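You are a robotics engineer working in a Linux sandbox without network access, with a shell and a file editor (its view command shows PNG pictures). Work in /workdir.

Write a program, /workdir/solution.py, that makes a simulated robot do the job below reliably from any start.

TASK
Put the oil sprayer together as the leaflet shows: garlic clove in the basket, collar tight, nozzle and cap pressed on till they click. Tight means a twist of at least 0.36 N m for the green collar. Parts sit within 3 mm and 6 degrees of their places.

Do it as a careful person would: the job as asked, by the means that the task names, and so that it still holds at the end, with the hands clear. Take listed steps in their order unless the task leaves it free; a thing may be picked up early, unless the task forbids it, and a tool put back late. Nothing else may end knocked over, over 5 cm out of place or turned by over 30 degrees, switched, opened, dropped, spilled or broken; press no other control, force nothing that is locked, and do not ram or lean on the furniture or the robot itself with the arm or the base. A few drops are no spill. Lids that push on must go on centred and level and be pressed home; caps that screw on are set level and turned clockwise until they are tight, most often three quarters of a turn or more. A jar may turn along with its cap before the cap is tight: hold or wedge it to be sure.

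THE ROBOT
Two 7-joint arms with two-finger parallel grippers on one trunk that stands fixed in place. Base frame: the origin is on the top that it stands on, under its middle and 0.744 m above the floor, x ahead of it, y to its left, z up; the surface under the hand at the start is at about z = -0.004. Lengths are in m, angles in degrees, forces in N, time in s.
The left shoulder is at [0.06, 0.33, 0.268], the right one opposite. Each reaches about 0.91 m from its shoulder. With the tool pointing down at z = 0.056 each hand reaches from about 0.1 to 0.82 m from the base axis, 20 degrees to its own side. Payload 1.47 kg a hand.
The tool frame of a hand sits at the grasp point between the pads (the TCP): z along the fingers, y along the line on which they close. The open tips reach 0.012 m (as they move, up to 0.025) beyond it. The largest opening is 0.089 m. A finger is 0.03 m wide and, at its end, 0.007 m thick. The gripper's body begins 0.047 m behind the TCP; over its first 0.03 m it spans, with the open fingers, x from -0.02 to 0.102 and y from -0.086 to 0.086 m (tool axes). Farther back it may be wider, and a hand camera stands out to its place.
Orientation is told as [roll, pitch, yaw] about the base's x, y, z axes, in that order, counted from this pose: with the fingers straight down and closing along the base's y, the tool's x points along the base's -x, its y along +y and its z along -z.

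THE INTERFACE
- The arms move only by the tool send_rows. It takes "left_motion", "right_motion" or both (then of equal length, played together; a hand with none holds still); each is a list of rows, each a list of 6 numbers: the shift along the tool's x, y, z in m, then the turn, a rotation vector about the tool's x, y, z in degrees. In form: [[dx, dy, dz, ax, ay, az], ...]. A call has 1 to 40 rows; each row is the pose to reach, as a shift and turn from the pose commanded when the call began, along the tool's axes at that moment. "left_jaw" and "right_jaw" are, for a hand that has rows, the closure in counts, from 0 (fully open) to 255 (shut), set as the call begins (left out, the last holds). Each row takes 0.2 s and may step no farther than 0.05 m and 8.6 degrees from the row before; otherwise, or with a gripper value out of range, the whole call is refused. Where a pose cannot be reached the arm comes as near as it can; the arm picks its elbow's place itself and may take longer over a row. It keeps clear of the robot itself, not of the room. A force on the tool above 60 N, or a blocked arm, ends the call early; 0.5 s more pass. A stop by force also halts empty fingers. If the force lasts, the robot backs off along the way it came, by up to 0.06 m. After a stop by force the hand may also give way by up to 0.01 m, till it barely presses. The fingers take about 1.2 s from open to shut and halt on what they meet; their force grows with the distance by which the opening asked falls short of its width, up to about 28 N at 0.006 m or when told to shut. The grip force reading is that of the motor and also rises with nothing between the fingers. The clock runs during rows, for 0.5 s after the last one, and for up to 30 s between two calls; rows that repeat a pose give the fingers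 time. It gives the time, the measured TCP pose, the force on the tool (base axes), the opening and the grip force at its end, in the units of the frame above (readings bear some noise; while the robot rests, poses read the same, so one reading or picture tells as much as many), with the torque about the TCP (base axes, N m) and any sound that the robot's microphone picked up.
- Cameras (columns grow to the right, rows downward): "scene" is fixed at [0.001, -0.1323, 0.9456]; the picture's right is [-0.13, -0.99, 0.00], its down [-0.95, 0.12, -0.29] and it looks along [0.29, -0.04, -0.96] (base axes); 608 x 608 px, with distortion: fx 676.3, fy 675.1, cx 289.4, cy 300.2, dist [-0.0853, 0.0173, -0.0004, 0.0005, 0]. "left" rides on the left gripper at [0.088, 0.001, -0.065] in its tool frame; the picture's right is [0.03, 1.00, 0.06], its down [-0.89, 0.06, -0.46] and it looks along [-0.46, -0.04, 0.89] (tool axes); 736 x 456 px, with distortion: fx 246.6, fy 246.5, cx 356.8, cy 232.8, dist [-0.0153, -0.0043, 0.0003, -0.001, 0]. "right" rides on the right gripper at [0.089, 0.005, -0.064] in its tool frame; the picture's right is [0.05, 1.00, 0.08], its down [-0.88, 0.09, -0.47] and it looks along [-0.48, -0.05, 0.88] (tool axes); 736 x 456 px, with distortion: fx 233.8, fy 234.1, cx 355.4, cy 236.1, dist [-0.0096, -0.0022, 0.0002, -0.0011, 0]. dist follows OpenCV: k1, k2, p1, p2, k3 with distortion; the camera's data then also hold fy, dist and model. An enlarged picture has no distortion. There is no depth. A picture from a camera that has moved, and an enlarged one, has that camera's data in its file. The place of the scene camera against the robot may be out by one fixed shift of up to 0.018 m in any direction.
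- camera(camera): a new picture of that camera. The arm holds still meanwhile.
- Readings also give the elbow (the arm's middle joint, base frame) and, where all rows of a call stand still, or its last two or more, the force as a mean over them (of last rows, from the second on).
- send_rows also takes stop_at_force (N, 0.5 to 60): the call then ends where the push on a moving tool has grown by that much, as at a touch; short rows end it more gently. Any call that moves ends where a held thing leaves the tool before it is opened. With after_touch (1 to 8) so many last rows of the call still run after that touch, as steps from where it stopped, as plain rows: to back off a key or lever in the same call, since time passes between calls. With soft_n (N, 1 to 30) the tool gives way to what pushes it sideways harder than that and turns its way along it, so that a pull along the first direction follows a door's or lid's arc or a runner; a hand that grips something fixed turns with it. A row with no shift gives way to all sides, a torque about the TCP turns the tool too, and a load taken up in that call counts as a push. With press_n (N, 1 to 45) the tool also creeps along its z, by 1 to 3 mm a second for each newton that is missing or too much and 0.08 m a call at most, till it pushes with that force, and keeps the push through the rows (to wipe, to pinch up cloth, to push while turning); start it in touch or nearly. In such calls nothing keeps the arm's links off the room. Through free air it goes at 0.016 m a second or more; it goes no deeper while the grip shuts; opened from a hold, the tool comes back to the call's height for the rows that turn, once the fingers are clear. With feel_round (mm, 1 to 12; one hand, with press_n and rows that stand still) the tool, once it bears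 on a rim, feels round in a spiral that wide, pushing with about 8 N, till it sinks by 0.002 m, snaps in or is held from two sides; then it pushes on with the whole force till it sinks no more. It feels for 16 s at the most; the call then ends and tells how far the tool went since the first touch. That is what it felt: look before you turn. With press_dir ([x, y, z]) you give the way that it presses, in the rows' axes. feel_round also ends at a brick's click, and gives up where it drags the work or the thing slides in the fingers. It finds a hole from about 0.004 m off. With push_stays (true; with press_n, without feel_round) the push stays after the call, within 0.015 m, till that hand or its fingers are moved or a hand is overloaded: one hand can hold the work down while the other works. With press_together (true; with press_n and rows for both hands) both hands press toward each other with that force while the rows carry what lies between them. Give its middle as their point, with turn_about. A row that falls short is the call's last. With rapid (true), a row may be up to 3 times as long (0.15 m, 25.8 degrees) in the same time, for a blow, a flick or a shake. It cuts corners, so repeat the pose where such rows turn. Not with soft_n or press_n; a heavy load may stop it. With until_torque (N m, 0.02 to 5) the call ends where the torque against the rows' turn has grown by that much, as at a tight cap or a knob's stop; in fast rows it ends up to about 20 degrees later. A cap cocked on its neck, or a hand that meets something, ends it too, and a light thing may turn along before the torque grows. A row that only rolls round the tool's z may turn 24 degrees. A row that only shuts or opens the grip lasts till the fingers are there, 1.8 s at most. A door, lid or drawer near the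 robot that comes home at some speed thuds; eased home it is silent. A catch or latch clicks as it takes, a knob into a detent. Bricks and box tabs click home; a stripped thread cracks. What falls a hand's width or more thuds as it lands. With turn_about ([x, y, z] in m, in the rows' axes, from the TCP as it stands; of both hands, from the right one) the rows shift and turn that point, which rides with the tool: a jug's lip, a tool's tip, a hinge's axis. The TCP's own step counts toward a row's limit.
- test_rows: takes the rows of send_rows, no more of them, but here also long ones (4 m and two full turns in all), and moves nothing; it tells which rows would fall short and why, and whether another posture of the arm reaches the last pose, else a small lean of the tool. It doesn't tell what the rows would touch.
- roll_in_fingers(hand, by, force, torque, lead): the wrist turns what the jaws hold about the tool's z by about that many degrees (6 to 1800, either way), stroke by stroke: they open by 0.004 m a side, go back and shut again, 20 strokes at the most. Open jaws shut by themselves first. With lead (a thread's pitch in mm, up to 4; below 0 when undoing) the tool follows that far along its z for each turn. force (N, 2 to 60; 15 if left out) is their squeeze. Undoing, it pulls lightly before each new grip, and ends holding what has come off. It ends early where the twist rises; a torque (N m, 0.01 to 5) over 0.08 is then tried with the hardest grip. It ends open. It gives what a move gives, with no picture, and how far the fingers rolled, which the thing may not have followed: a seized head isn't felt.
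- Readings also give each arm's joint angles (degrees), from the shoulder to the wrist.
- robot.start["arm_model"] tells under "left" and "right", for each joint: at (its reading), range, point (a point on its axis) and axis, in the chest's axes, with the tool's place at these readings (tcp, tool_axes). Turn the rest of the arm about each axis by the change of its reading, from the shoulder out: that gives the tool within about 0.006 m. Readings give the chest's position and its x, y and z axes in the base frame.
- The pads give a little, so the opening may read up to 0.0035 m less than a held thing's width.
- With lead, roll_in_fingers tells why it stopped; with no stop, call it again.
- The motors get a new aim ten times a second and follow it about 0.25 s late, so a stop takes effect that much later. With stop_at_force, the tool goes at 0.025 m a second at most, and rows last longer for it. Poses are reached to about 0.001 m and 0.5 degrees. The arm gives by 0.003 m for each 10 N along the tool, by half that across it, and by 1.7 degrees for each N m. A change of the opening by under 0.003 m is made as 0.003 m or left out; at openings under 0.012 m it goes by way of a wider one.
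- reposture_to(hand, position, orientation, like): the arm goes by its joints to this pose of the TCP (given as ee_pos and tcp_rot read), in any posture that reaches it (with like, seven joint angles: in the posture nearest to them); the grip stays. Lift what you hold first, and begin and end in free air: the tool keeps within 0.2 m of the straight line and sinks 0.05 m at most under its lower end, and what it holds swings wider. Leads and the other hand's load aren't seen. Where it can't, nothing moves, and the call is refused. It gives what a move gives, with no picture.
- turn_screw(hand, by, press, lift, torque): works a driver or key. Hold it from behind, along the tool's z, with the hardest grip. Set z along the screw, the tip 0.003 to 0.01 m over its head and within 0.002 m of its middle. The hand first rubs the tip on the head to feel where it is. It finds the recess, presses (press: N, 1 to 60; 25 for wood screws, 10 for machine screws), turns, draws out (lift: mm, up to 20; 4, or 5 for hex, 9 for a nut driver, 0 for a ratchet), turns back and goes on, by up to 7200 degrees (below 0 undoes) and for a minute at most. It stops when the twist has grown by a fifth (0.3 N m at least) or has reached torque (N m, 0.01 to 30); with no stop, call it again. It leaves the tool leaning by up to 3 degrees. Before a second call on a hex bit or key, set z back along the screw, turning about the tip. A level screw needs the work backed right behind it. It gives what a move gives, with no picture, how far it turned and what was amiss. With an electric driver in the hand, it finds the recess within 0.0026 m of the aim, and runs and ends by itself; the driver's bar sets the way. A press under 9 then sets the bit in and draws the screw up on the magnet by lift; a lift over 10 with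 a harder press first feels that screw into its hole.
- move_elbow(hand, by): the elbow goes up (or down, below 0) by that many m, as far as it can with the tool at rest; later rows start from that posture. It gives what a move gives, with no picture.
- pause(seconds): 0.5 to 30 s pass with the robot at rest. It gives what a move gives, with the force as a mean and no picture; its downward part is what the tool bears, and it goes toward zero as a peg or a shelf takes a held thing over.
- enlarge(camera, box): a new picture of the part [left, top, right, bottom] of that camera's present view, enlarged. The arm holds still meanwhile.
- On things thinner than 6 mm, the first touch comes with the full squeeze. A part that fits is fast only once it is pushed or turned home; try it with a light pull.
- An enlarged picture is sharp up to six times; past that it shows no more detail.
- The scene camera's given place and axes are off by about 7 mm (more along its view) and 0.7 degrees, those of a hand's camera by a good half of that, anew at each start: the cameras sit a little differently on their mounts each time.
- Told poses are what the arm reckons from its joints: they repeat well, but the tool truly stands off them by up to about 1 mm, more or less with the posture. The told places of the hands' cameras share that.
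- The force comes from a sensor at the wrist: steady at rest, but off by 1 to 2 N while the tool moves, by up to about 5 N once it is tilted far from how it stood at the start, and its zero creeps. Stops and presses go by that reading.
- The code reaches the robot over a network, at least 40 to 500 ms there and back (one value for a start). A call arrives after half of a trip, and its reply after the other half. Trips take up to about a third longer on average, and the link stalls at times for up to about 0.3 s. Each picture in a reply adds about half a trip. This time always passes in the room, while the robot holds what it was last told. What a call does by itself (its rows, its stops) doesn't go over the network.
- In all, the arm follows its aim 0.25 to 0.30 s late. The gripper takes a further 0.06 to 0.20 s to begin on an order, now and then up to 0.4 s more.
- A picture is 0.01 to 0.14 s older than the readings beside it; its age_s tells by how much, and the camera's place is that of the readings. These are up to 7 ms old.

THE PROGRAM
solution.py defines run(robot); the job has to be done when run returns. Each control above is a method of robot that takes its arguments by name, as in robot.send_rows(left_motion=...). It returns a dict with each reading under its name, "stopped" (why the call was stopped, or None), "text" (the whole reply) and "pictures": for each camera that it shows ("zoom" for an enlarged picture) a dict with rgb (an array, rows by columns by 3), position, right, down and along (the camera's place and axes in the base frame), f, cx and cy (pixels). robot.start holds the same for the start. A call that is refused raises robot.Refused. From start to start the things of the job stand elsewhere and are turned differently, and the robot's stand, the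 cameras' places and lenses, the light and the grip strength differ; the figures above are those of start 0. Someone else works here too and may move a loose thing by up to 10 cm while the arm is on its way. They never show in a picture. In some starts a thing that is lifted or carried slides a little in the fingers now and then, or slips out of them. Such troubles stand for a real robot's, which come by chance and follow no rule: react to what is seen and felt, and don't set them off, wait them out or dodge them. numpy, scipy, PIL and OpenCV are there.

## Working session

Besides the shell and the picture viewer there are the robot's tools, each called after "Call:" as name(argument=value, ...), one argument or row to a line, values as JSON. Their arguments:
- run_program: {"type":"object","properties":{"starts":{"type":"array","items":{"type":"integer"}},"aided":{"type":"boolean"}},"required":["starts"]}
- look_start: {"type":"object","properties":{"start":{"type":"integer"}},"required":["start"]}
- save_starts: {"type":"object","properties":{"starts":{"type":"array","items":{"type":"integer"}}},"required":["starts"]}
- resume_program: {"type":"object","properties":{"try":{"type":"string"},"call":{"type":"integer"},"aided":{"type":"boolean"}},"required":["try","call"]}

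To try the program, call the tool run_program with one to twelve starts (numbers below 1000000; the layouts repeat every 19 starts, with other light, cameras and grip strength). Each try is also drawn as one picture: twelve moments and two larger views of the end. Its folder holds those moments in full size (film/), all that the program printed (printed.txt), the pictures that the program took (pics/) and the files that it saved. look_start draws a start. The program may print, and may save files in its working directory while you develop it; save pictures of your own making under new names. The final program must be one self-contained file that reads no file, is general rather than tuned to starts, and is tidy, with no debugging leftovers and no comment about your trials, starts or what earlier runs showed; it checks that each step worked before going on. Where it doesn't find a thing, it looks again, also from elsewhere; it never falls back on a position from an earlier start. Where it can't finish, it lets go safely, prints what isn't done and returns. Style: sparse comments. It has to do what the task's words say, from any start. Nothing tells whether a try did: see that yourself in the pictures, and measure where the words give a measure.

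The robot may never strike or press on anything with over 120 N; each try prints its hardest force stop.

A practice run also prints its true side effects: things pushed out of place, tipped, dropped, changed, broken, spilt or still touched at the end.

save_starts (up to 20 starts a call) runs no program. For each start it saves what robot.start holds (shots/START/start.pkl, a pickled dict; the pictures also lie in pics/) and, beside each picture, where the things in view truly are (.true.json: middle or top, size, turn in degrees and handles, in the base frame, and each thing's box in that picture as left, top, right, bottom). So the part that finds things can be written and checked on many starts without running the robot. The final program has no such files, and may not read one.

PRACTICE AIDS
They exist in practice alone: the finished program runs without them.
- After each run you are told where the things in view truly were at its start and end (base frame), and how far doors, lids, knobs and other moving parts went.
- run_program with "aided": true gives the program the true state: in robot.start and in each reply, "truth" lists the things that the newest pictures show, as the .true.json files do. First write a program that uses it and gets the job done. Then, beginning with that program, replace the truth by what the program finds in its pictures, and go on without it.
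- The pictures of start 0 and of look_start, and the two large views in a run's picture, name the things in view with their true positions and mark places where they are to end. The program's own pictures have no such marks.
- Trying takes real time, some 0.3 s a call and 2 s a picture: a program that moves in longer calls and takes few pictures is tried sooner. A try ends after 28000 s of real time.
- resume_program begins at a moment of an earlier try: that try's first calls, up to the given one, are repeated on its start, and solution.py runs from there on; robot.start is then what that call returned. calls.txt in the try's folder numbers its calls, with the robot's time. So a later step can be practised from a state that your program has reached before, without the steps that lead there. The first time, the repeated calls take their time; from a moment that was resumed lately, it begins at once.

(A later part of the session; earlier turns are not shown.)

View /workdir/pics/m.png

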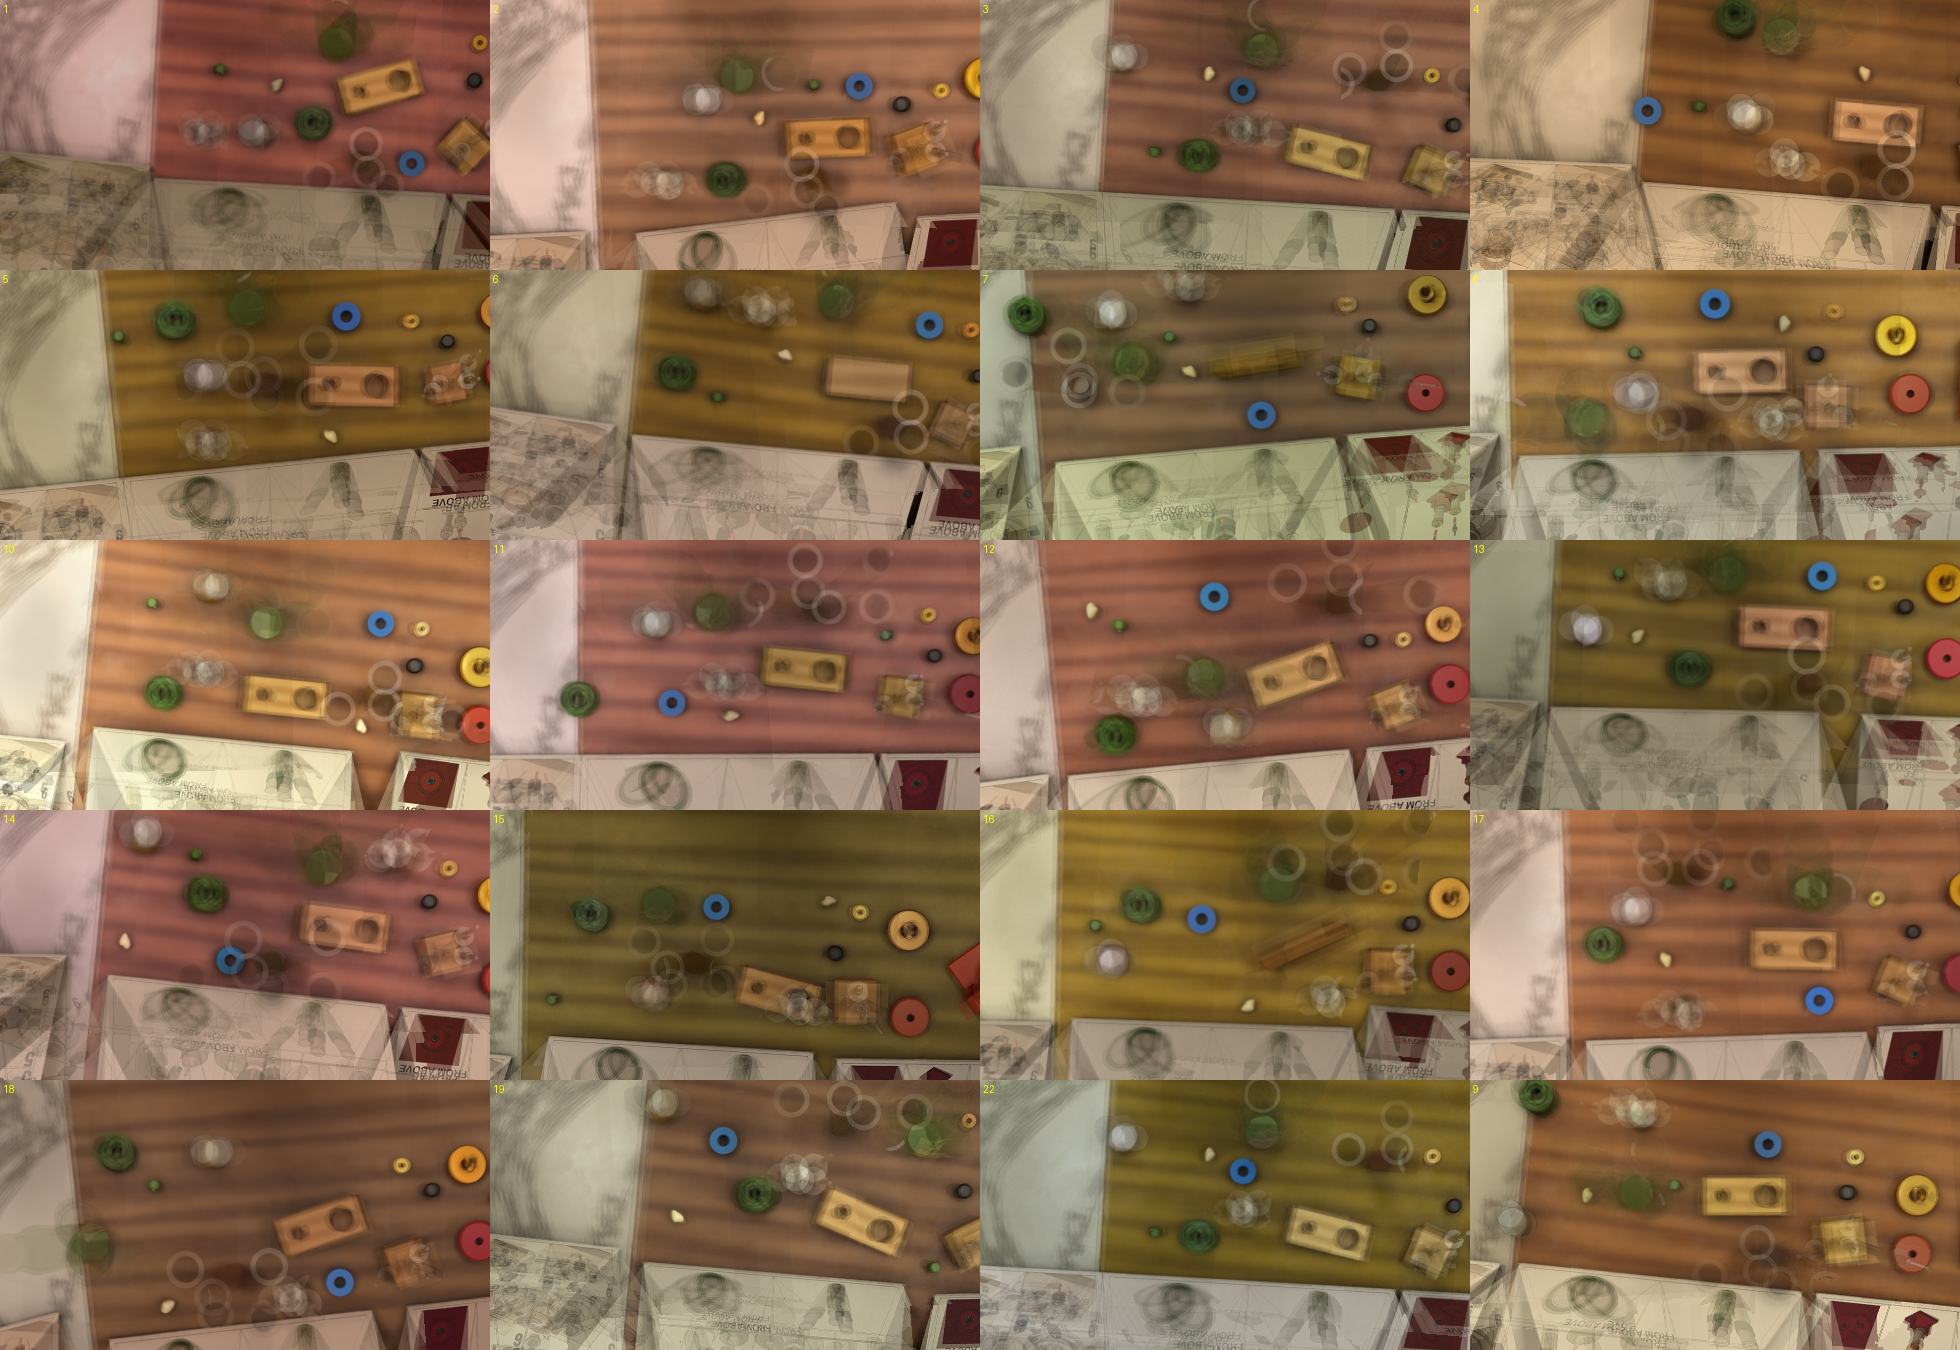

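```bash
cd /workdir && ls && ls dev src && cat src/a_motion.py
```

```text
dev
pics
runs
shots
solution.py
src
start0
dev:
__pycache__
aided1.py
cache
data.py
layouts.py
leftreach.py
lib0.py
mont.py
ortho.py
starts.py
t1.py
tri.py

src:
__pycache__
a_motion.py
b_view.py
"""Assembles the oil sprayer: basket, clove, seal, pump, collar, nozzle and cap go onto the bottle.

The right hand finds the parts with its camera and fits them; the left hand holds the bottle
while the collar is screwed tight. Lengths are in m and angles in degrees unless noted.
"""
import cv2
import numpy as np
from scipy import ndimage
from scipy.spatial.transform import Rotation

UP = np.array([0.0, 0.0, 1.0])
DOWN = np.diag([-1.0, 1.0, -1.0])
FULL_GAP = 0.0889
TRAVEL_Z = 0.21


class Failed(Exception):
    """A step did not work."""


class Lost(Failed):
    """The held part has left the fingers."""


def wrap(angle):
    return (angle + 180) % 360 - 180


def unit(v):
    return v / np.maximum(np.linalg.norm(v, axis=-1, keepdims=True), 1e-12)


def bearing(v):
    return np.degrees(np.arctan2(v[1], v[0]))


def turn(axis, angle):
    return Rotation.from_euler(axis, angle, degrees=True).as_matrix()


def toward(heading):
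    return turn("z", heading)[:, 0]


def attitude(heading, pitch=0):
    """Tool axes with the camera's side toward heading; pitch swings the fingers to that side."""
    return turn("z", heading + 180) @ DOWN @ turn("y", pitch)


def angles_of(axes):
    return wrap(bearing(axes[:, 1]) + 90), np.degrees(np.arctan2(axes[2, 0], -axes[2, 2]))


def tip_reach(gap):
    """How far the fingertips stand beyond the TCP; they swing on a parallelogram."""
    return np.sqrt(0.055 ** 2 - (0.035465 - (FULL_GAP - gap) / 2) ** 2) - 0.030039


def hand_clearance(cloud, position, axes, gap, length=1.0):
    """Least distance from the points to the hand, as it comes in along its own z."""
    local = (cloud - position) @ axes
    local[:, 1] = np.abs(local[:, 1])
    local = local[(np.abs(local[:, 0] - 0.03) < 0.13) & (local[:, 1] < 0.13) & (local[:, 2] < 0.07)
                  & (local[:, 2] > -length)]
    if not len(local):
        return 0.04
    half, tip = gap / 2, tip_reach(gap)
    boxes = np.array([[-0.015, 0.015, half, half + 0.007, tip],
                      [-0.015, 0.015, half, half + 0.014, tip - 0.008],
                      [-0.012, 0.012, 0, half + 0.030, tip - 0.038],
                      [-0.012, 0.012, 0, max(0.058, half + 0.042), -0.032],
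                      [-0.021, 0.021, 0, 0.052, -0.045],
                      [-0.055, 0.000, 0, 0.025, -0.077],
                      [-0.032, 0.032, 0, 0.048, -0.077],
                      [0.000, 0.113, 0, 0.020, -0.058]])
    x, y, z = local.T[:, :, None]
    dx = np.maximum(np.maximum(boxes[:, 0] - x, x - boxes[:, 1]), 0)
    dy = np.maximum(np.maximum(boxes[:, 2] - y, y - boxes[:, 3]), 0)
    dz = np.maximum(z - boxes[:, 4], 0)
    distance = np.sqrt(dx ** 2 + dy ** 2 + dz ** 2).min(1)
    return min(0.04, distance.min()) - 1e-4 * np.sum(distance == 0)


class Chain:
    """Kinematics of one arm, used to choose among its postures."""

    def __init__(self, model, chest):
        self.axis = unit(np.array(model["axis"], float))
        self.point = np.array(model["point"]) + chest
        self.tcp = np.array(model["tcp"]) + chest
        self.tool = np.array(model["tool_axes"]).T
        self.at = np.array(model["at"])
        self.low, self.high = np.array(model["range"], float).T

    def forward(self, q):
        turns = Rotation.from_rotvec(self.axis * np.radians(q - self.at)[:, None]).as_matrix()
        rot, shift, points, axes = np.eye(3), np.zeros(3), [], []
        for joint, point, axis in zip(turns, self.point, self.axis):
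            points.append(rot @ point + shift)
            axes.append(rot @ axis)
            shift = shift + rot @ (point - joint @ point)
            rot = rot @ joint
        return rot @ self.tcp + shift, rot @ self.tool, np.array(points), np.array(axes)

    def solve(self, position, axes, seed, fixed):
        """Joint angles with one joint kept as seeded, and their least margin to the limits."""
        q = np.array(seed, float)
        for _ in range(80):
            at, tool, points, joint_axes = self.forward(q)
            error = np.r_[position - at, 0.2 * Rotation.from_matrix(axes @ tool.T).as_rotvec()]
            if np.linalg.norm(error) < 3e-4:
                q[::2] = wrap(q[::2])
                return q, np.minimum(q - self.low, self.high - q).min()
            jac = np.vstack([np.cross(joint_axes, at - points).T, 0.2 * joint_axes.T])
            jac[:, fixed] = 0
            step = jac.T @ np.linalg.solve(jac @ jac.T + 1e-5 * np.eye(6), error)
            q += np.degrees(step * min(1, 0.2 / np.abs(step).max()))
        return q, -99.0


class Link:
    """Calls the robot and keeps its latest readings and the sounds heard."""

    def __init__(self, robot):
        self.robot = robot
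        self.now = robot.start
        self.heard = []

    def call(self, name, **args):
        try:
            reply = getattr(self.robot, name)(**args)
        except self.robot.Refused as refusal:
            raise Failed(f"{name} was refused: {refusal}") from None
        if "right_ee_pos" in reply:
            self.now = reply
        if reply.get("heard"):
            self.heard.append(str(reply["heard"]))
        return reply


class Arm:
    """One arm, moved by poses in the base frame."""

    def __init__(self, link, side):
        start = link.robot.start
        self.link, self.side = link, side
        self.chain = Chain(start["arm_model"][side], np.array(start["chest position"]))
        self.base = self.chain.point[0] * [1, 1, 0]
        self.held_gap = None

    def read(self, name):
        return np.array(self.link.now[f"{self.side}_{name}"], float)

    @property
    def position(self):
        return self.read("ee_pos")

    @property
    def axes(self):
        return turn("xyz", self.read("tcp_rot")) @ DOWN

    @property
    def gap(self):
        return float(self.read("finger_gap"))

    @property
    def flipped(self):
        return abs(self.read("joint angles")[4]) > 95

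    def row(self, position, axes):
        now = self.axes
        twist = Rotation.from_matrix(now.T @ axes).as_rotvec(degrees=True)
        return np.r_[now.T @ (position - self.position), twist]

    def send(self, rows, gap=None, **options):
        """Plays the rows and tells why they were stopped, if they were."""
        options[f"{self.side}_motion"] = np.asarray(rows, float).tolist()
        if gap is not None:
            options[f"{self.side}_jaw"] = int(np.clip(255 * (1 - gap / FULL_GAP), 0, 255))
        stopped = self.link.call("send_rows", **options)["stopped"] or ""
        if self.held_gap and ("left the tool" in stopped or self.gap < 0.3 * self.held_gap):
            self.held_gap = None
            raise Lost("the part slipped out of the fingers")
        return stopped

    def jaws(self, gap):
        self.held_gap = None
        self.send([np.zeros(6)], gap=gap)

    def move(self, position, axes=None, step=0.035, hold=0, **options):
        axes = self.axes if axes is None else axes
        while True:
            row = self.row(position, axes)
            count = int(np.ceil(max(1, np.linalg.norm(row[:3]) / step, np.linalg.norm(row[3:]) / 8)))
            rows = [row * min(1, (i + 1) / count) for i in range(count + hold)]
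            stopped = self.send(rows[:40], **options)
            if stopped or len(rows) <= 40:
                return stopped

    def go(self, position, axes=None, within=0.004, **options):
        """A move through free air that has to arrive."""
        axes = self.axes if axes is None else axes
        for _ in range(3):
            if self.move(position, axes, **options):
                raise Failed(f"the {self.side} hand met something on its way")
            miss = self.row(position, axes)
            if np.linalg.norm(miss[:3]) < within and np.linalg.norm(miss[3:]) < 2:
                return
        if np.linalg.norm(miss[:3]) > 0.004 or np.linalg.norm(miss[3:]) > 2:
            raise Failed(f"the {self.side} hand fell short of its goal")

    def reaches(self, *poses):
        rows = [self.row(*pose).tolist() for pose in poses]
        return "fall short" not in self.link.call("test_rows", **{f"{self.side}_motion": rows})["text"]

    def reposture(self, position, axes, like):
        roll_pitch_yaw = Rotation.from_matrix(axes @ DOWN).as_euler("xyz", degrees=True)
        self.link.call("reposture_to", hand=self.side, position=[float(v) for v in position],
                       orientation=roll_pitch_yaw.tolist(), like=[float(v) for v in like])

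    def posture(self, position, heading, pitch, flipped):
        """The plain posture, or the one with the wrist turned over that gets close to the base."""
        az = bearing(position - self.base)
        if flipped:
            seed, fixed = [az + 70, -25, -55, 140, 160, -55, wrap(az - heading - 160)], 4
        else:
            seed, fixed = [az, -30, 0, 150, 0, 60, wrap(az - heading)], 2
        return self.chain.solve(position, attitude(heading, pitch), seed, fixed)

    def wrist_angle(self, position, heading, flipped):
        """Roughly the last joint's angle from the middle of its range."""
        return wrap(heading - bearing(position - self.base) + (160 if flipped else 0))

    def radius(self, position):
        return np.linalg.norm((position - self.base)[:2])

    def glide(self, position, heading, pitch=0, hold=0, gap=None, step=0.035):
        """Travels and turns well away from the arm's own base, the way that the wrist allows."""
        def outside(point):
            return point + (point - self.base) * [1, 1, 0] * max(0, 0.22 / self.radius(point) - 1)

        def leg(a, b, least=0):
            count = int(np.ceil(max(least, np.linalg.norm(b - a) / step)))
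            return [(a + (b - a) * (i + 1) / count, (i + 1) / count) for i in range(count)]

        start, goal = self.position, attitude(heading, pitch)
        heading0, pitch0 = angles_of(self.axes)
        sweep = (bearing(position - self.base) + self.wrist_angle(position, heading, self.flipped)
                 - bearing(start - self.base) - self.wrist_angle(start, heading0, self.flipped))
        poses = [(at, attitude(heading0, pitch0)) for at, _ in leg(start, outside(start))]
        poses += [(outside(at), attitude(heading0 + sweep * t, pitch0 + (pitch - pitch0) * t))
                  for at, t in leg(outside(start), outside(position), max(1, np.hypot(sweep, pitch - pitch0) / 7.8))]
        poses += [(at, goal) for at, _ in leg(outside(position), position)] + [(position, goal)] * hold
        for first in range(0, len(poses), 22):
            chunk = poses[first:first + 22]
            if self.send([self.row(*pose) for pose in chunk], gap=gap):
                raise Failed(f"the {self.side} hand met something on its way")
            miss = self.row(*chunk[-1])
            if np.linalg.norm(miss[:3]) > 0.004 or np.linalg.norm(miss[3:]) > 0.75:
                self.go(*chunk[-1])

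    def rise(self, height):
        if self.position[2] < height - 0.002:
            self.move(np.r_[self.position[:2], height])

    def travel(self, position, heading, pitch=0, flipped=None, **options):
        """Goes over everything to a pose in free air, changing the posture on the way if need be."""
        self.rise(min(TRAVEL_Z, position[2]))
        flipped = self.flipped if flipped is None else flipped
        q = self.read("joint angles")
        strayed = abs(abs(q[4]) - 160) > 30 if self.flipped else abs(q[2]) > 55
        if not self.held_gap and (flipped != self.flipped or strayed):
            open_air = self.base + [0.28, 0, 0.33]
            self.glide(open_air, -90)
            self.reposture(open_air, attitude(-90), self.posture(open_air, -90, 0, flipped)[0])
        self.glide(position, heading, pitch, **options)
```

```bash
cd /workdir && cat src/b_view.py && cat dev/data.py dev/mont.py
```

```text
from a_motion import *


def cross_matrix(v):
    return np.cross(np.eye(3), v)


class View:
    """An enlarged picture of a hand camera, with the hand's pose when it was taken."""

    def __init__(self, picture, position, axes, gap, mount):
        self.rgb = np.ascontiguousarray(picture["rgb"], np.uint8)
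        self.f = float(picture["f"])
        self.middle = np.array([picture["cx"], picture["cy"]]) - 0.5
        self.size = np.array(self.rgb.shape[1::-1])
        self.told = np.array(picture["position"]), np.column_stack([picture[k] for k in ("right", "down", "along")])
        self.hand = position, axes, gap
        self.tone = np.log(self.rgb.astype(np.float32) + 25)
        self.slopes = {}
        self.correct(mount)

    def correct(self, offset):
        """Sets the camera's place: the told one, shifted and turned (rad) in its own axes."""
        origin, axes = self.told
        self.offset = np.array(offset, float)
        self.origin = origin + axes @ offset[:3]
        self.axes = axes @ Rotation.from_rotvec(offset[3:]).as_matrix()

    def project(self, points):
        local = (points - self.origin) @ self.axes
        return self.middle + self.f * local[..., :2] / np.maximum(local[..., 2:], 1e-3)

    def rays(self, pixels):
        return unit(np.insert((pixels - self.middle) / self.f, 2, 1.0, axis=-1)) @ self.axes.T

    def past_fingers(self, points, margin=0.0006):
        """Whether the line of sight to each point is clear of the hand's own fingers."""
        position, axes, gap = self.hand
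        eye, sight = (self.origin - position) @ axes, (points - self.origin) @ axes + 1e-9
        half, tip = gap / 2, tip_reach(gap)
        clear = np.ones(points.shape[:-1], bool)
        for low, high in (([-0.015, half, tip - 0.05], [0.015, half + 0.007, tip]),
                          ([-0.015, half, tip - 0.05], [0.015, half + 0.014, tip - 0.008]),
                          ([-0.017, half, -0.06], [0.017, half + 0.034, tip - 0.036])):
            for mirror in (1, -1):
                a = ((np.array(low) - margin) * [1, mirror, 1] - eye) / sight
                b = ((np.array(high) + margin) * [1, mirror, 1] - eye) / sight
                enter, leave = np.minimum(a, b).max(-1), np.maximum(a, b).min(-1)
                clear &= (enter > leave) | (enter > 1)
        return clear

    def shows(self, points, margin=0.0006):
        pixels = self.project(points)
        return ((pixels > 2) & (pixels < self.size - 3)).all(-1) & self.past_fingers(points, margin)

    def open_mask(self):
        pixels = np.mgrid[0:self.size[0]:4, 0:self.size[1]:4].T + 1.5
        mask = self.shows(self.origin + self.rays(pixels), 0.004).astype(np.uint8)
        return cv2.resize(mask, tuple(self.size), interpolation=cv2.INTER_NEAREST)

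    def slope(self, blur):
        if blur not in self.slopes:
            smooth = cv2.GaussianBlur(self.tone, (0, 0), blur)
            gain = np.hypot(blur, 1.0) * 2.5 / 8
            self.slopes[blur] = [cv2.Sobel(smooth, -1, *d, scale=gain) for d in ((1, 0), (0, 1))]
        return self.slopes[blur]

    def flatten(self, image, corner, cell, shape, flags=cv2.INTER_LINEAR):
        """The image laid on a level plane through corner; rows run along x, columns along y."""
        lens = np.array([[self.f, 0, self.middle[0]], [0, self.f, self.middle[1]], [0, 0, 1]])
        plane = np.column_stack([[0, cell, 0], [cell, 0, 0], corner - self.origin])
        return cv2.warpPerspective(image, lens @ self.axes.T @ plane, tuple(shape[::-1]),
                                   flags=flags | cv2.WARP_INVERSE_MAP)


def sample(image, pixels):
    return cv2.remap(image, pixels.astype(np.float32), None, cv2.INTER_LINEAR)


MOUNT_DOUBT = np.array([0.003, 0.003, 0.004, 0.007, 0.007, 0.007])
POSE_DOUBT = np.array([0.0004] * 3 + [0.001] * 3)


def calibrate(views):
    """Finds how the camera sits on its mount from features that several pictures share."""
    sift, found = cv2.SIFT_create(900, contrastThreshold=0.02), []
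    for view in views:
        keys, looks = sift.detectAndCompute(cv2.cvtColor(view.rgb, cv2.COLOR_RGB2GRAY), view.open_mask())
        found.append((np.array([key.pt for key in keys]), looks))
    pairs, sights = [], []
    for i, j in zip(*np.triu_indices(len(views), 1)):
        if min(len(found[i][0]), len(found[j][0])) < 5:
            continue
        for best, second in cv2.BFMatcher().knnMatch(found[i][1], found[j][1], 2):
            if best.distance < 0.8 * second.distance:
                pairs.append((i, j))
                sights.append([views[v].rays(found[v][0][n]) @ views[v].axes
                               for v, n in ((i, best.queryIdx), (j, best.trainIdx))])
    pairs, sights = np.array(pairs), np.array(sights)
    told_origins, told_axes = (np.array([view.told[n] for view in views]) for n in (0, 1))

    def offsets(x):
        return x[:6] * MOUNT_DOUBT + x[6:].reshape(-1, 6) * POSE_DOUBT

    def misses(x):
        offset = offsets(x)
        origins = told_origins + np.einsum("vij,vj->vi", told_axes, offset[:, :3])
        axes = told_axes @ Rotation.from_rotvec(offset[:, 3:]).as_matrix()
        a, b = np.einsum("nkij,nkj->kni", axes[pairs], sights)
        across = np.cross(a, b)
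        base = origins[pairs[:, 1]] - origins[pairs[:, 0]]
        depth = np.sum(np.cross(base, b) * across, 1) / np.sum(across ** 2, 1)
        return np.sum(base * unit(across), 1), origins[pairs[:, 0]] + depth[:, None] * a

    x = np.zeros(6 + 6 * len(views))
    miss, points = misses(x)
    sane = (np.abs(miss) < 0.025) & (points[:, 2] > -0.04) & (points[:, 2] < 0.27)
    pairs, sights = pairs[sane], sights[sane]
    for spread in (0.008, 0.004, 0.002, 0.001, 0.0007, 0.0007):
        miss = misses(x)[0]
        jac = np.column_stack([misses(x + 0.01 * e)[0] - miss for e in np.eye(len(x))]) / 0.01
        weight = 0.5 / spread ** 2 / (1 + (miss / spread) ** 2) ** 2
        x -= np.linalg.solve((jac.T * weight) @ jac + np.eye(len(x)), jac.T @ (weight * miss) + x)
    for view, offset in zip(views, offsets(x)):
        view.correct(offset)
    miss, points = misses(x)
    return x[:6] * MOUNT_DOUBT, points[np.abs(miss) < 0.001]
import pickle,glob,json,os,sys,numpy as np,cv2
sys.path.insert(0,'/workdir/src')
np.set_printoptions(precision=4,suppress=True,linewidth=200)
from mont import mont
RUNS={int(d.split('start')[1]):d for d in sorted(glob.glob('/workdir/runs/01[456]_*'))}
def load(s,tags=None):
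    d=RUNS[s] if isinstance(s,int) else '/workdir/runs/'+s
    shots,start,c0=pickle.load(open(d+'/out.pkl','rb')); out=[]
    for q,f in zip(shots,sorted(glob.glob(d+'/pics/*zoom.png'))):
        if tags and not any(t in q['tag'] for t in tags): continue
        q['pic']['rgb']=cv2.imread(f)[...,::-1].copy(); out.append(q)
    return out,start,c0
def view(q,mount=np.zeros(6)):
    from b_view import View
    v=View(q['pic'],q['p'],q['R'],q['gap'],mount); v.truth=q['truth']; v.tag=q['tag']; return v
def foot(t): return np.r_[t['centre'][:2],t['foot_top_z'][0]]
def survey(s):
    from b_view import calibrate
    S,st,c0=load(s,['survey']); V=[view(q) for q in S]; f=f'/workdir/dev/cache/{s}.pkl'
    if not os.path.exists(f):
        m,P=calibrate(V); pickle.dump((m,P,[v.offset for v in V]),open(f,'wb'))
    m,P,o=pickle.load(open(f,'rb'))
    for v,x in zip(V,o): v.correct(x)
    return V,m,P,S[-1]['truth']
import sys
from PIL import Image, ImageDraw
def mont(files,out,cols,w,labels=None):
    ims=[Image.open(f).convert('RGB') if isinstance(f,str) else Image.fromarray(f) for f in files]
    ims=[i.resize((w,int(i.height*w/i.width)),Image.LANCZOS) for i in ims]
    h=max(i.height for i in ims)
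    rows=(len(ims)+cols-1)//cols
    m=Image.new('RGB',(cols*w,rows*h))
    for k,i in enumerate(ims):
        m.paste(i,((k%cols)*w,(k//cols)*h))
        if labels: ImageDraw.Draw(m).text(((k%cols)*w+3,(k//cols)*h+3),str(labels[k]),fill=(255,255,0))
    m.save(out)
if __name__=='__main__':
    mont(sys.argv[4:],sys.argv[1],int(sys.argv[2]),int(sys.argv[3]),[f.split('/')[-1] for f in sys.argv[4:]])
```

```bash
cd /workdir && cat dev/aided1.py
```

```text
import sys,pickle,time; sys.path.insert(0,'/workdir/src')
import warnings; warnings.simplefilter('ignore')
from a_motion import *
np.set_printoptions(precision=4,suppress=True,linewidth=200)
NAMES='bottle basket clove seal pump collar nozzle cap'.split()
def brief(r,h='right'):
    std=('stopped','text','clock','truth','pictures','chest position','chest axes','stops so far')
    ex={k[:60]:str(v)[:200] for k,v in r.items() if k not in std and not k.startswith(('left_','right_','stopped in')) and 'joints allow' not in k}
    f=lambda v,m=1,d=1:' '.join(f'{x*m:.{d}f}' for x in v)
    st=(r['stopped'] or '').split('; the commanded')[0].replace('the force on the tool changed by as much as was asked','touch').replace('stopped in ','')
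    return f"{r['clock']} {h[0]} [{f(r[h+'_ee_pos'],1000)}] [{f(r[h+'_tcp_rot'])}] F[{f(r[h+'_contact_force'])}] T[{f(r[h+'_wrist_torque'],1,2)}] g{r[h+'_finger_gap']*1000:.1f} q[{f(r[h+'_joint angles'],1,0)}] {st} {ex or ''}"
class DevLink(Link):
    n=0
    def __init__(s,robot):
        super().__init__(robot); s.truth={}; s.up(robot.start); s.log=open('log.txt','w'); s.shots=[]
    def up(s,r):
        for t in r.get('truth',[]):
            n=t['name'].split()[-1]; s.truth[n if n in NAMES and t['name'] in ('garlic oil bottle','infuser basket','peeled garlic clove','blue seal','white pump','green collar','green nozzle','steel cap') else t['name']]=t
    def call(s,name,**a):
        t1=time.time(); r=super().call(name,**a); s.n+=1; s.up(r)
        h='left' if 'left_motion' in a or a.get('hand')=='left' else 'right'
        t=s.truth.get(getattr(s,'watch',None))
        print(s.n,'(%.1f)'%(time.time()-t1),name,brief(r,h) if 'right_ee_pos' in r else r['text'][:150].replace('\n',' ') if name=='test_rows' else '',(s.watch,t['centre'],t['yaw'],t['tilt']) if t else '',file=s.log,flush=True)
        return r
G=dict(bottle=(.042,.104,.118),basket=(.040,.099,.107),clove=(.016,.002,.014),seal=(.041,.004,.011),pump=(.015,.045,.071),collar=(.052,.008,.032),nozzle=(.016,.004,.017),cap=(.042,.014,.039))
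SEAT=dict(basket=(.118,.014),clove=(.121,.119),seal=(.121,.115),pump=(.126,.086),collar=(.157,.117),nozzle=(.157,.1474),cap=(.165,.133))
def cloud_of(truth,skip,z0):
    P=[]
    for n,t in truth.items():
        if n in skip: continue
        w,l,h=t['size']; c=np.array(t['centre']); top=t['foot_top_z'][1]
        X,Y=np.meshgrid(np.linspace(-w/2,w/2,int(w/.005)+2),np.linspace(-l/2,l/2,int(l/.005)+2))
        m=np.hypot(X,Y)<=w/2+.001 if abs(w-l)<.002 and 'holder' not in n else np.ones(X.shape,bool)
        xy=np.c_[X[m],Y[m],0*X[m]]@turn('z',t['yaw']).T+c; xy[:,2]=top
        if 'leaflet' in n:
            d=Y[m]*np.sign(turn('z',t['yaw'])[0,1])+l/2; xy[:,2]=np.minimum(z0+d*2.14,top); xy=xy[d<.13]
            P.append(xy)
        else:
            for z in np.arange(top,z0,-.012): P.append(xy*[1,1,0]+[0,0,z])
    a=np.radians(np.arange(-100,101,5))
    for z in np.arange(0,.33,.015): P.append(np.c_[.06+.063*np.cos(a),-.33+.063*np.sin(a),z+0*a])
    return np.vstack(P)
def run(robot):
  L=DevLink(robot); t0=time.time()
  try:
    r=Arm(L,'right'); l=Arm(L,'left'); T=L.truth; st=robot.start; c0=st['pictures']['right']
    R0=r.axes; cp=R0.T@(c0['position']-r.position); cR=R0.T@np.c_[c0['right'],c0['down'],c0['along']]
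    def snap(tag,box):
        q=L.call('enlarge',camera='right',box=[int(v) for v in box])
        L.shots.append(dict(tag=tag,n=L.n,p=r.position,R=r.axes,gap=r.gap,truth=dict(T),pic={k:v for k,v in q['pictures']['zoom'].items() if k!='rgb'}))
    def look(tag,P,span):
        d=cR.T@(r.axes.T@(P-r.position)-cp); f=c0['f']
        hh=min(227,max(38,span/2*f/d[2])); ww=hh*736/456
        u=np.clip(c0['cx']+f*d[0]/d[2],ww,736-ww); v=np.clip(c0['cy']+f*d[1]/d[2],hh,456-hh)
        snap(tag,[u-ww,v-hh,u+ww,v+hh])
    l.go(np.array([0.33,0.42,0.36]))
    r.rise(0.38); P=np.array([0.3,-0.6,0.36]); r.reposture(P,attitude(-90),r.posture(P,-90,0,False)[0])
    for x,y,h,pitch in ((0.30,-0.62,-90,0),(0.35,-0.46,-90,25),(0.28,-0.36,-90,0),(0.40,-0.46,0,0),(0.30,-0.56,90,25),(0.37,-0.33,90,0),(0.28,-0.30,90,25),(0.33,-0.02,90,0),(0.27,0.08,90,25),(0.39,-0.14,0,0),(0.35,-0.10,-90,25)):
        r.glide(np.array([x,y,0.30]),h,pitch,hold=1)
        f=c0['f']; v=c0['cy']-(f*0.15 if pitch==0 else f*0.1); hh=f*228/400; ww=f*368/400; v=max(v,hh)
        snap('survey',[c0['cx']-ww,v-hh,c0['cx']+ww,v+hh])
    print('survey',time.time()-t0)
    z0=T['bottle']['foot_top_z'][0]; k=T['bottle']['size'][2]/.118
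    full=True
    def foot(n): return np.r_[T[n]['centre'][:2],T[n]['foot_top_z'][0]]
    def options(n,c,gap,heads,pitches):
        cl=cloud_of(T,[n],z0); cl=cl[np.linalg.norm(cl[:,:2]-c[:2],axis=1)<.25]; out=[]
        for pitch in pitches:
            for h in heads:
                A=attitude(h,pitch); p=c-tip_reach(gap-.016)*A[:,2]+UP*.015*abs(np.sin(np.radians(pitch)))
                cc=hand_clearance(cl,p,A,gap); rr=np.linalg.norm((p-r.base)[:2])
                for fl in (False,True):
                    if abs(r.wrist_angle(p,h,fl))>140 or (not fl and (rr<(.23 if p[2]<.1 else .195) or r.radius(foot('bottle'))<.195)) or r.radius(p+A@[.112,0,-.08])<.1 or r.radius(p+A@[0,0,-.1])<.127: continue
                    out.append((min(cc,.018)-.0004*abs(pitch)-.005*fl-.00002*abs(r.wrist_angle(p,h,fl)),cc,p,h,pitch,fl))
        return sorted(out,key=lambda o:-o[0])
    for n in NAMES[1:]:
        L.watch=n
        w,th,H=np.array(G[n])*k; gap=w+.016
        for att in range(3):
            c=foot(n)
            heads=[wrap(T[n]['yaw']+a) for a in (0,180)] if n=='clove' else range(-180,180,15)
            for i,(sc,cc,p,h,pitch,fl) in enumerate(options(n,c+UP*th,gap,heads,(0,-15,15))[:6]):
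                A=attitude(h,pitch); hover=np.r_[p[:2],max(TRAVEL_Z,p[2]+.1)]
                r.travel(hover,h,pitch,fl,gap=gap,hold=1)
                if r.reaches((p,A)): break
            print(n,'option',i,round(cc,4),p,h,pitch,fl)
            look(n+' hover',c+UP*H/2,.22)
            if np.linalg.norm(foot(n)-c)>.003: print('MOVED before hover',n,c,foot(n)); continue
            r.go(p+UP*(H-th+.02),A,hold=1)
            look(n+' close',c+UP*H*.7,max(.07,H*.9))
            if np.linalg.norm(foot(n)-c)>.003: print('MOVED after hover',n,c,foot(n)); r.go(hover); continue
            break
        s=r.move(p,A,stop_at_force=4)
        if s or np.linalg.norm(foot(n)-c)>.003: print('TOUCH/MOVED',n,s,c,foot(n))
        r.jaws(0); r.held_gap=r.gap
        rel=lambda:(r.axes.T@(T[n]['centre']-r.position)*1000).round(1)
        print(n,'grip',r.gap,rel())
        hang=r.position[2]-c[2]; ent,seat=np.array(SEAT[n])*k
        up=max(TRAVEL_Z,z0+ent+hang+.025)
        r.go(p+UP*(up-p[2]),step=.03); print(n,'lift',rel(),T[n]['tilt'])
        W=foot('bottle'); rr=np.linalg.norm((W-r.base)[:2]); fl2=fl
        hs=[a for a in range(-180,180,15) if abs(r.wrist_angle(W,a,fl2))<130 and r.radius(W+.112*toward(a))>.11]; cl=cloud_of(T,[n,'bottle']+NAMES[1:NAMES.index(n)],z0)
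        h2=max(hs,key=lambda a:min(.03,hand_clearance(cl,W+UP*(seat+hang),attitude(a,pitch),gap))-1e-5*abs(wrap(a-h)))
        A2=attitude(h2,pitch); inh=r.axes.T@(foot(n)-r.position)
        r.travel(W+UP*(up-hang-z0)-A2@inh,h2,pitch,fl2,hold=1); print(n,'over',rel(),T[n]['tilt'])
        look(n+' held',foot(n)+UP*H*.7,max(.07,H*.9))
        if np.linalg.norm(foot('bottle')-W)>.003: print('MOVED bottle',W,foot('bottle'))
        W=foot('bottle'); look(n+' target',W+UP*(ent-.015),.1)
        if n in('nozzle','cap') and not full:
            if n=='cap': break
            r.travel(hover,h,pitch,fl); r.move(p+UP*.002,A); r.jaws(gap); r.go(hover); continue
        inh=r.axes.T@(foot(n)-r.position)
        r.go(W+UP*(ent+.004)-A2@inh,A2,within=.0005)
        if T[n]['tilt']>2 and n!='clove': print('TILTED',T[n]); 
        s=r.move(W+UP*(seat-.002)-A2@inh,A2,step=.005,stop_at_force=4)
        print(n,'down',s[-40:],(foot(n)-W)*1000-[0,0,seat*1000],rel(),T[n]['tilt'])
        if n in('nozzle','cap'):
            L.heard.clear(); p1=r.position
            for i in range(16):
                r.move(np.r_[p1[:2],r.position[2]-.002],A2)
                if L.heard or r.read('contact_force')[2]>46 or r.position[2]<p1[2]-.013: break
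            print(n,'push',L.heard,r.read('contact_force'),(foot(n)-W)*1000-[0,0,seat*1000],rel())
            r.move(np.r_[p1[:2],r.position[2]+.0004*r.read('contact_force')[2]],A2)
        r.jaws(gap); r.go(r.position+UP*.05,hold=1)
        look(n+' after',W+UP*(seat+H-.015),.1)
        print(n,'after',(foot(n)-W)*1000-[0,0,seat*1000],T[n]['tilt'],(foot('bottle')-W)*1000,round(time.time()-t0))
        if n=='collar' and full:
            r.travel(r.base+[.26,-.2,.3],-90,0,False)
            W=foot('bottle'); cl=cloud_of(T,NAMES[:6],z0); cl=cl[np.linalg.norm(cl[:,:2]-r.base[:2],axis=1)>.07]; opts=[]
            for az in range(-115,-60,5):
                B=attitude(az,89.5); pl=W+UP*.085*k-.010*B[:,2]
                for j7 in (150,162):
                    q,mg=l.chain.solve(pl,B,[4,53,47,134,131,59,j7],6)
                    if mg>6 and np.linalg.norm((l.chain.forward(q)[2][4]-l.base)[:2])>.235: cc=hand_clearance(cl,pl,B,.089,.28); opts.append((min(cc,.02)+.0005*min(mg,20)-.00005*abs(az+85),cc,mg,az,pl,B,q))
            if not opts: print('NO HOLD'); full=False; continue
            _,cc,mg,az,pl,B,q=max(opts,key=lambda o:o[0]); print('hold',round(cc,4),mg,az,q.round())
            if cc<.002: print('HOLD BLOCKED'); full=False; continue
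            P=np.array([.28,0,.3]); B0=attitude(-90,89.5)
            l.go(np.array([.33,.25,.36])); l.reposture(P,B0,l.chain.solve(P,B0,[4,53,47,134,131,59,150],6)[0])
            pre=pl*[1,1,0]+UP*.21
            l.go(pre,B); l.go(pl+UP*.0,B); l.jaws(0)
            W=foot('bottle'); rr=np.linalg.norm((W-r.base)[:2]); fl=rr<.19
            hi=az+55; lo=az-55
            if not fl: lo=max(lo,bearing(W-r.base)-150)
            pc=W+UP*(.117*k+th+tip_reach(w))
            r.travel(pc+UP*.08,hi,0,fl,gap=w+.012); r.go(pc+UP*.03); r.move(pc,stop_at_force=5)
            print('stroke',hi,lo,r.reaches((pc-UP*.01,attitude(hi)),(pc-UP*.01,attitude(lo))))
            tot=0;s=''
            for i in range(3):
                q=L.call('roll_in_fingers',hand='right',by=1800,force=15,torque=.5,lead=2.5*k); print(q['text'][:3000])
                if T[n]['foot_top_z'][0]-z0<.1095*k: break
            r.jaws(0)
            for j in range(2):
                s=r.send([[0,0,0,0,0,1.*(j+1)] for j in range(15)],until_torque=.45); print('check',T[n]['yaw'],brief(L.now))
            print('screwed',i,tot,s[-50:],r.read('wrist_torque'),(foot(n)-W)*1000/k,round(time.time()-t0))
            r.jaws(w+.016); r.rise(.25); look('collar tight',W+UP*.13,.1)
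            l.jaws(FULL_GAP); l.go(pre); l.go(P+[0.04,.08,0],B0)
    print('DONE',time.time()-t0)
  except Failed as e:
    print('FAILED',L.n,repr(e),getattr(L,'watch',0),r.position)
    if isinstance(e,Lost):
        L.call('pause',seconds=2); r.jaws(FULL_GAP); r.rise(.3); L.call('camera',camera='right');L.call('camera',camera='scene'); print(T[L.watch])
  finally:
    pickle.dump((L.shots,{k:v for k,v in robot.start.items() if k!='pictures'},{k:v for k,v in c0.items() if k!='rgb'}),open('out.pkl','wb')); print(' '*3000)
```

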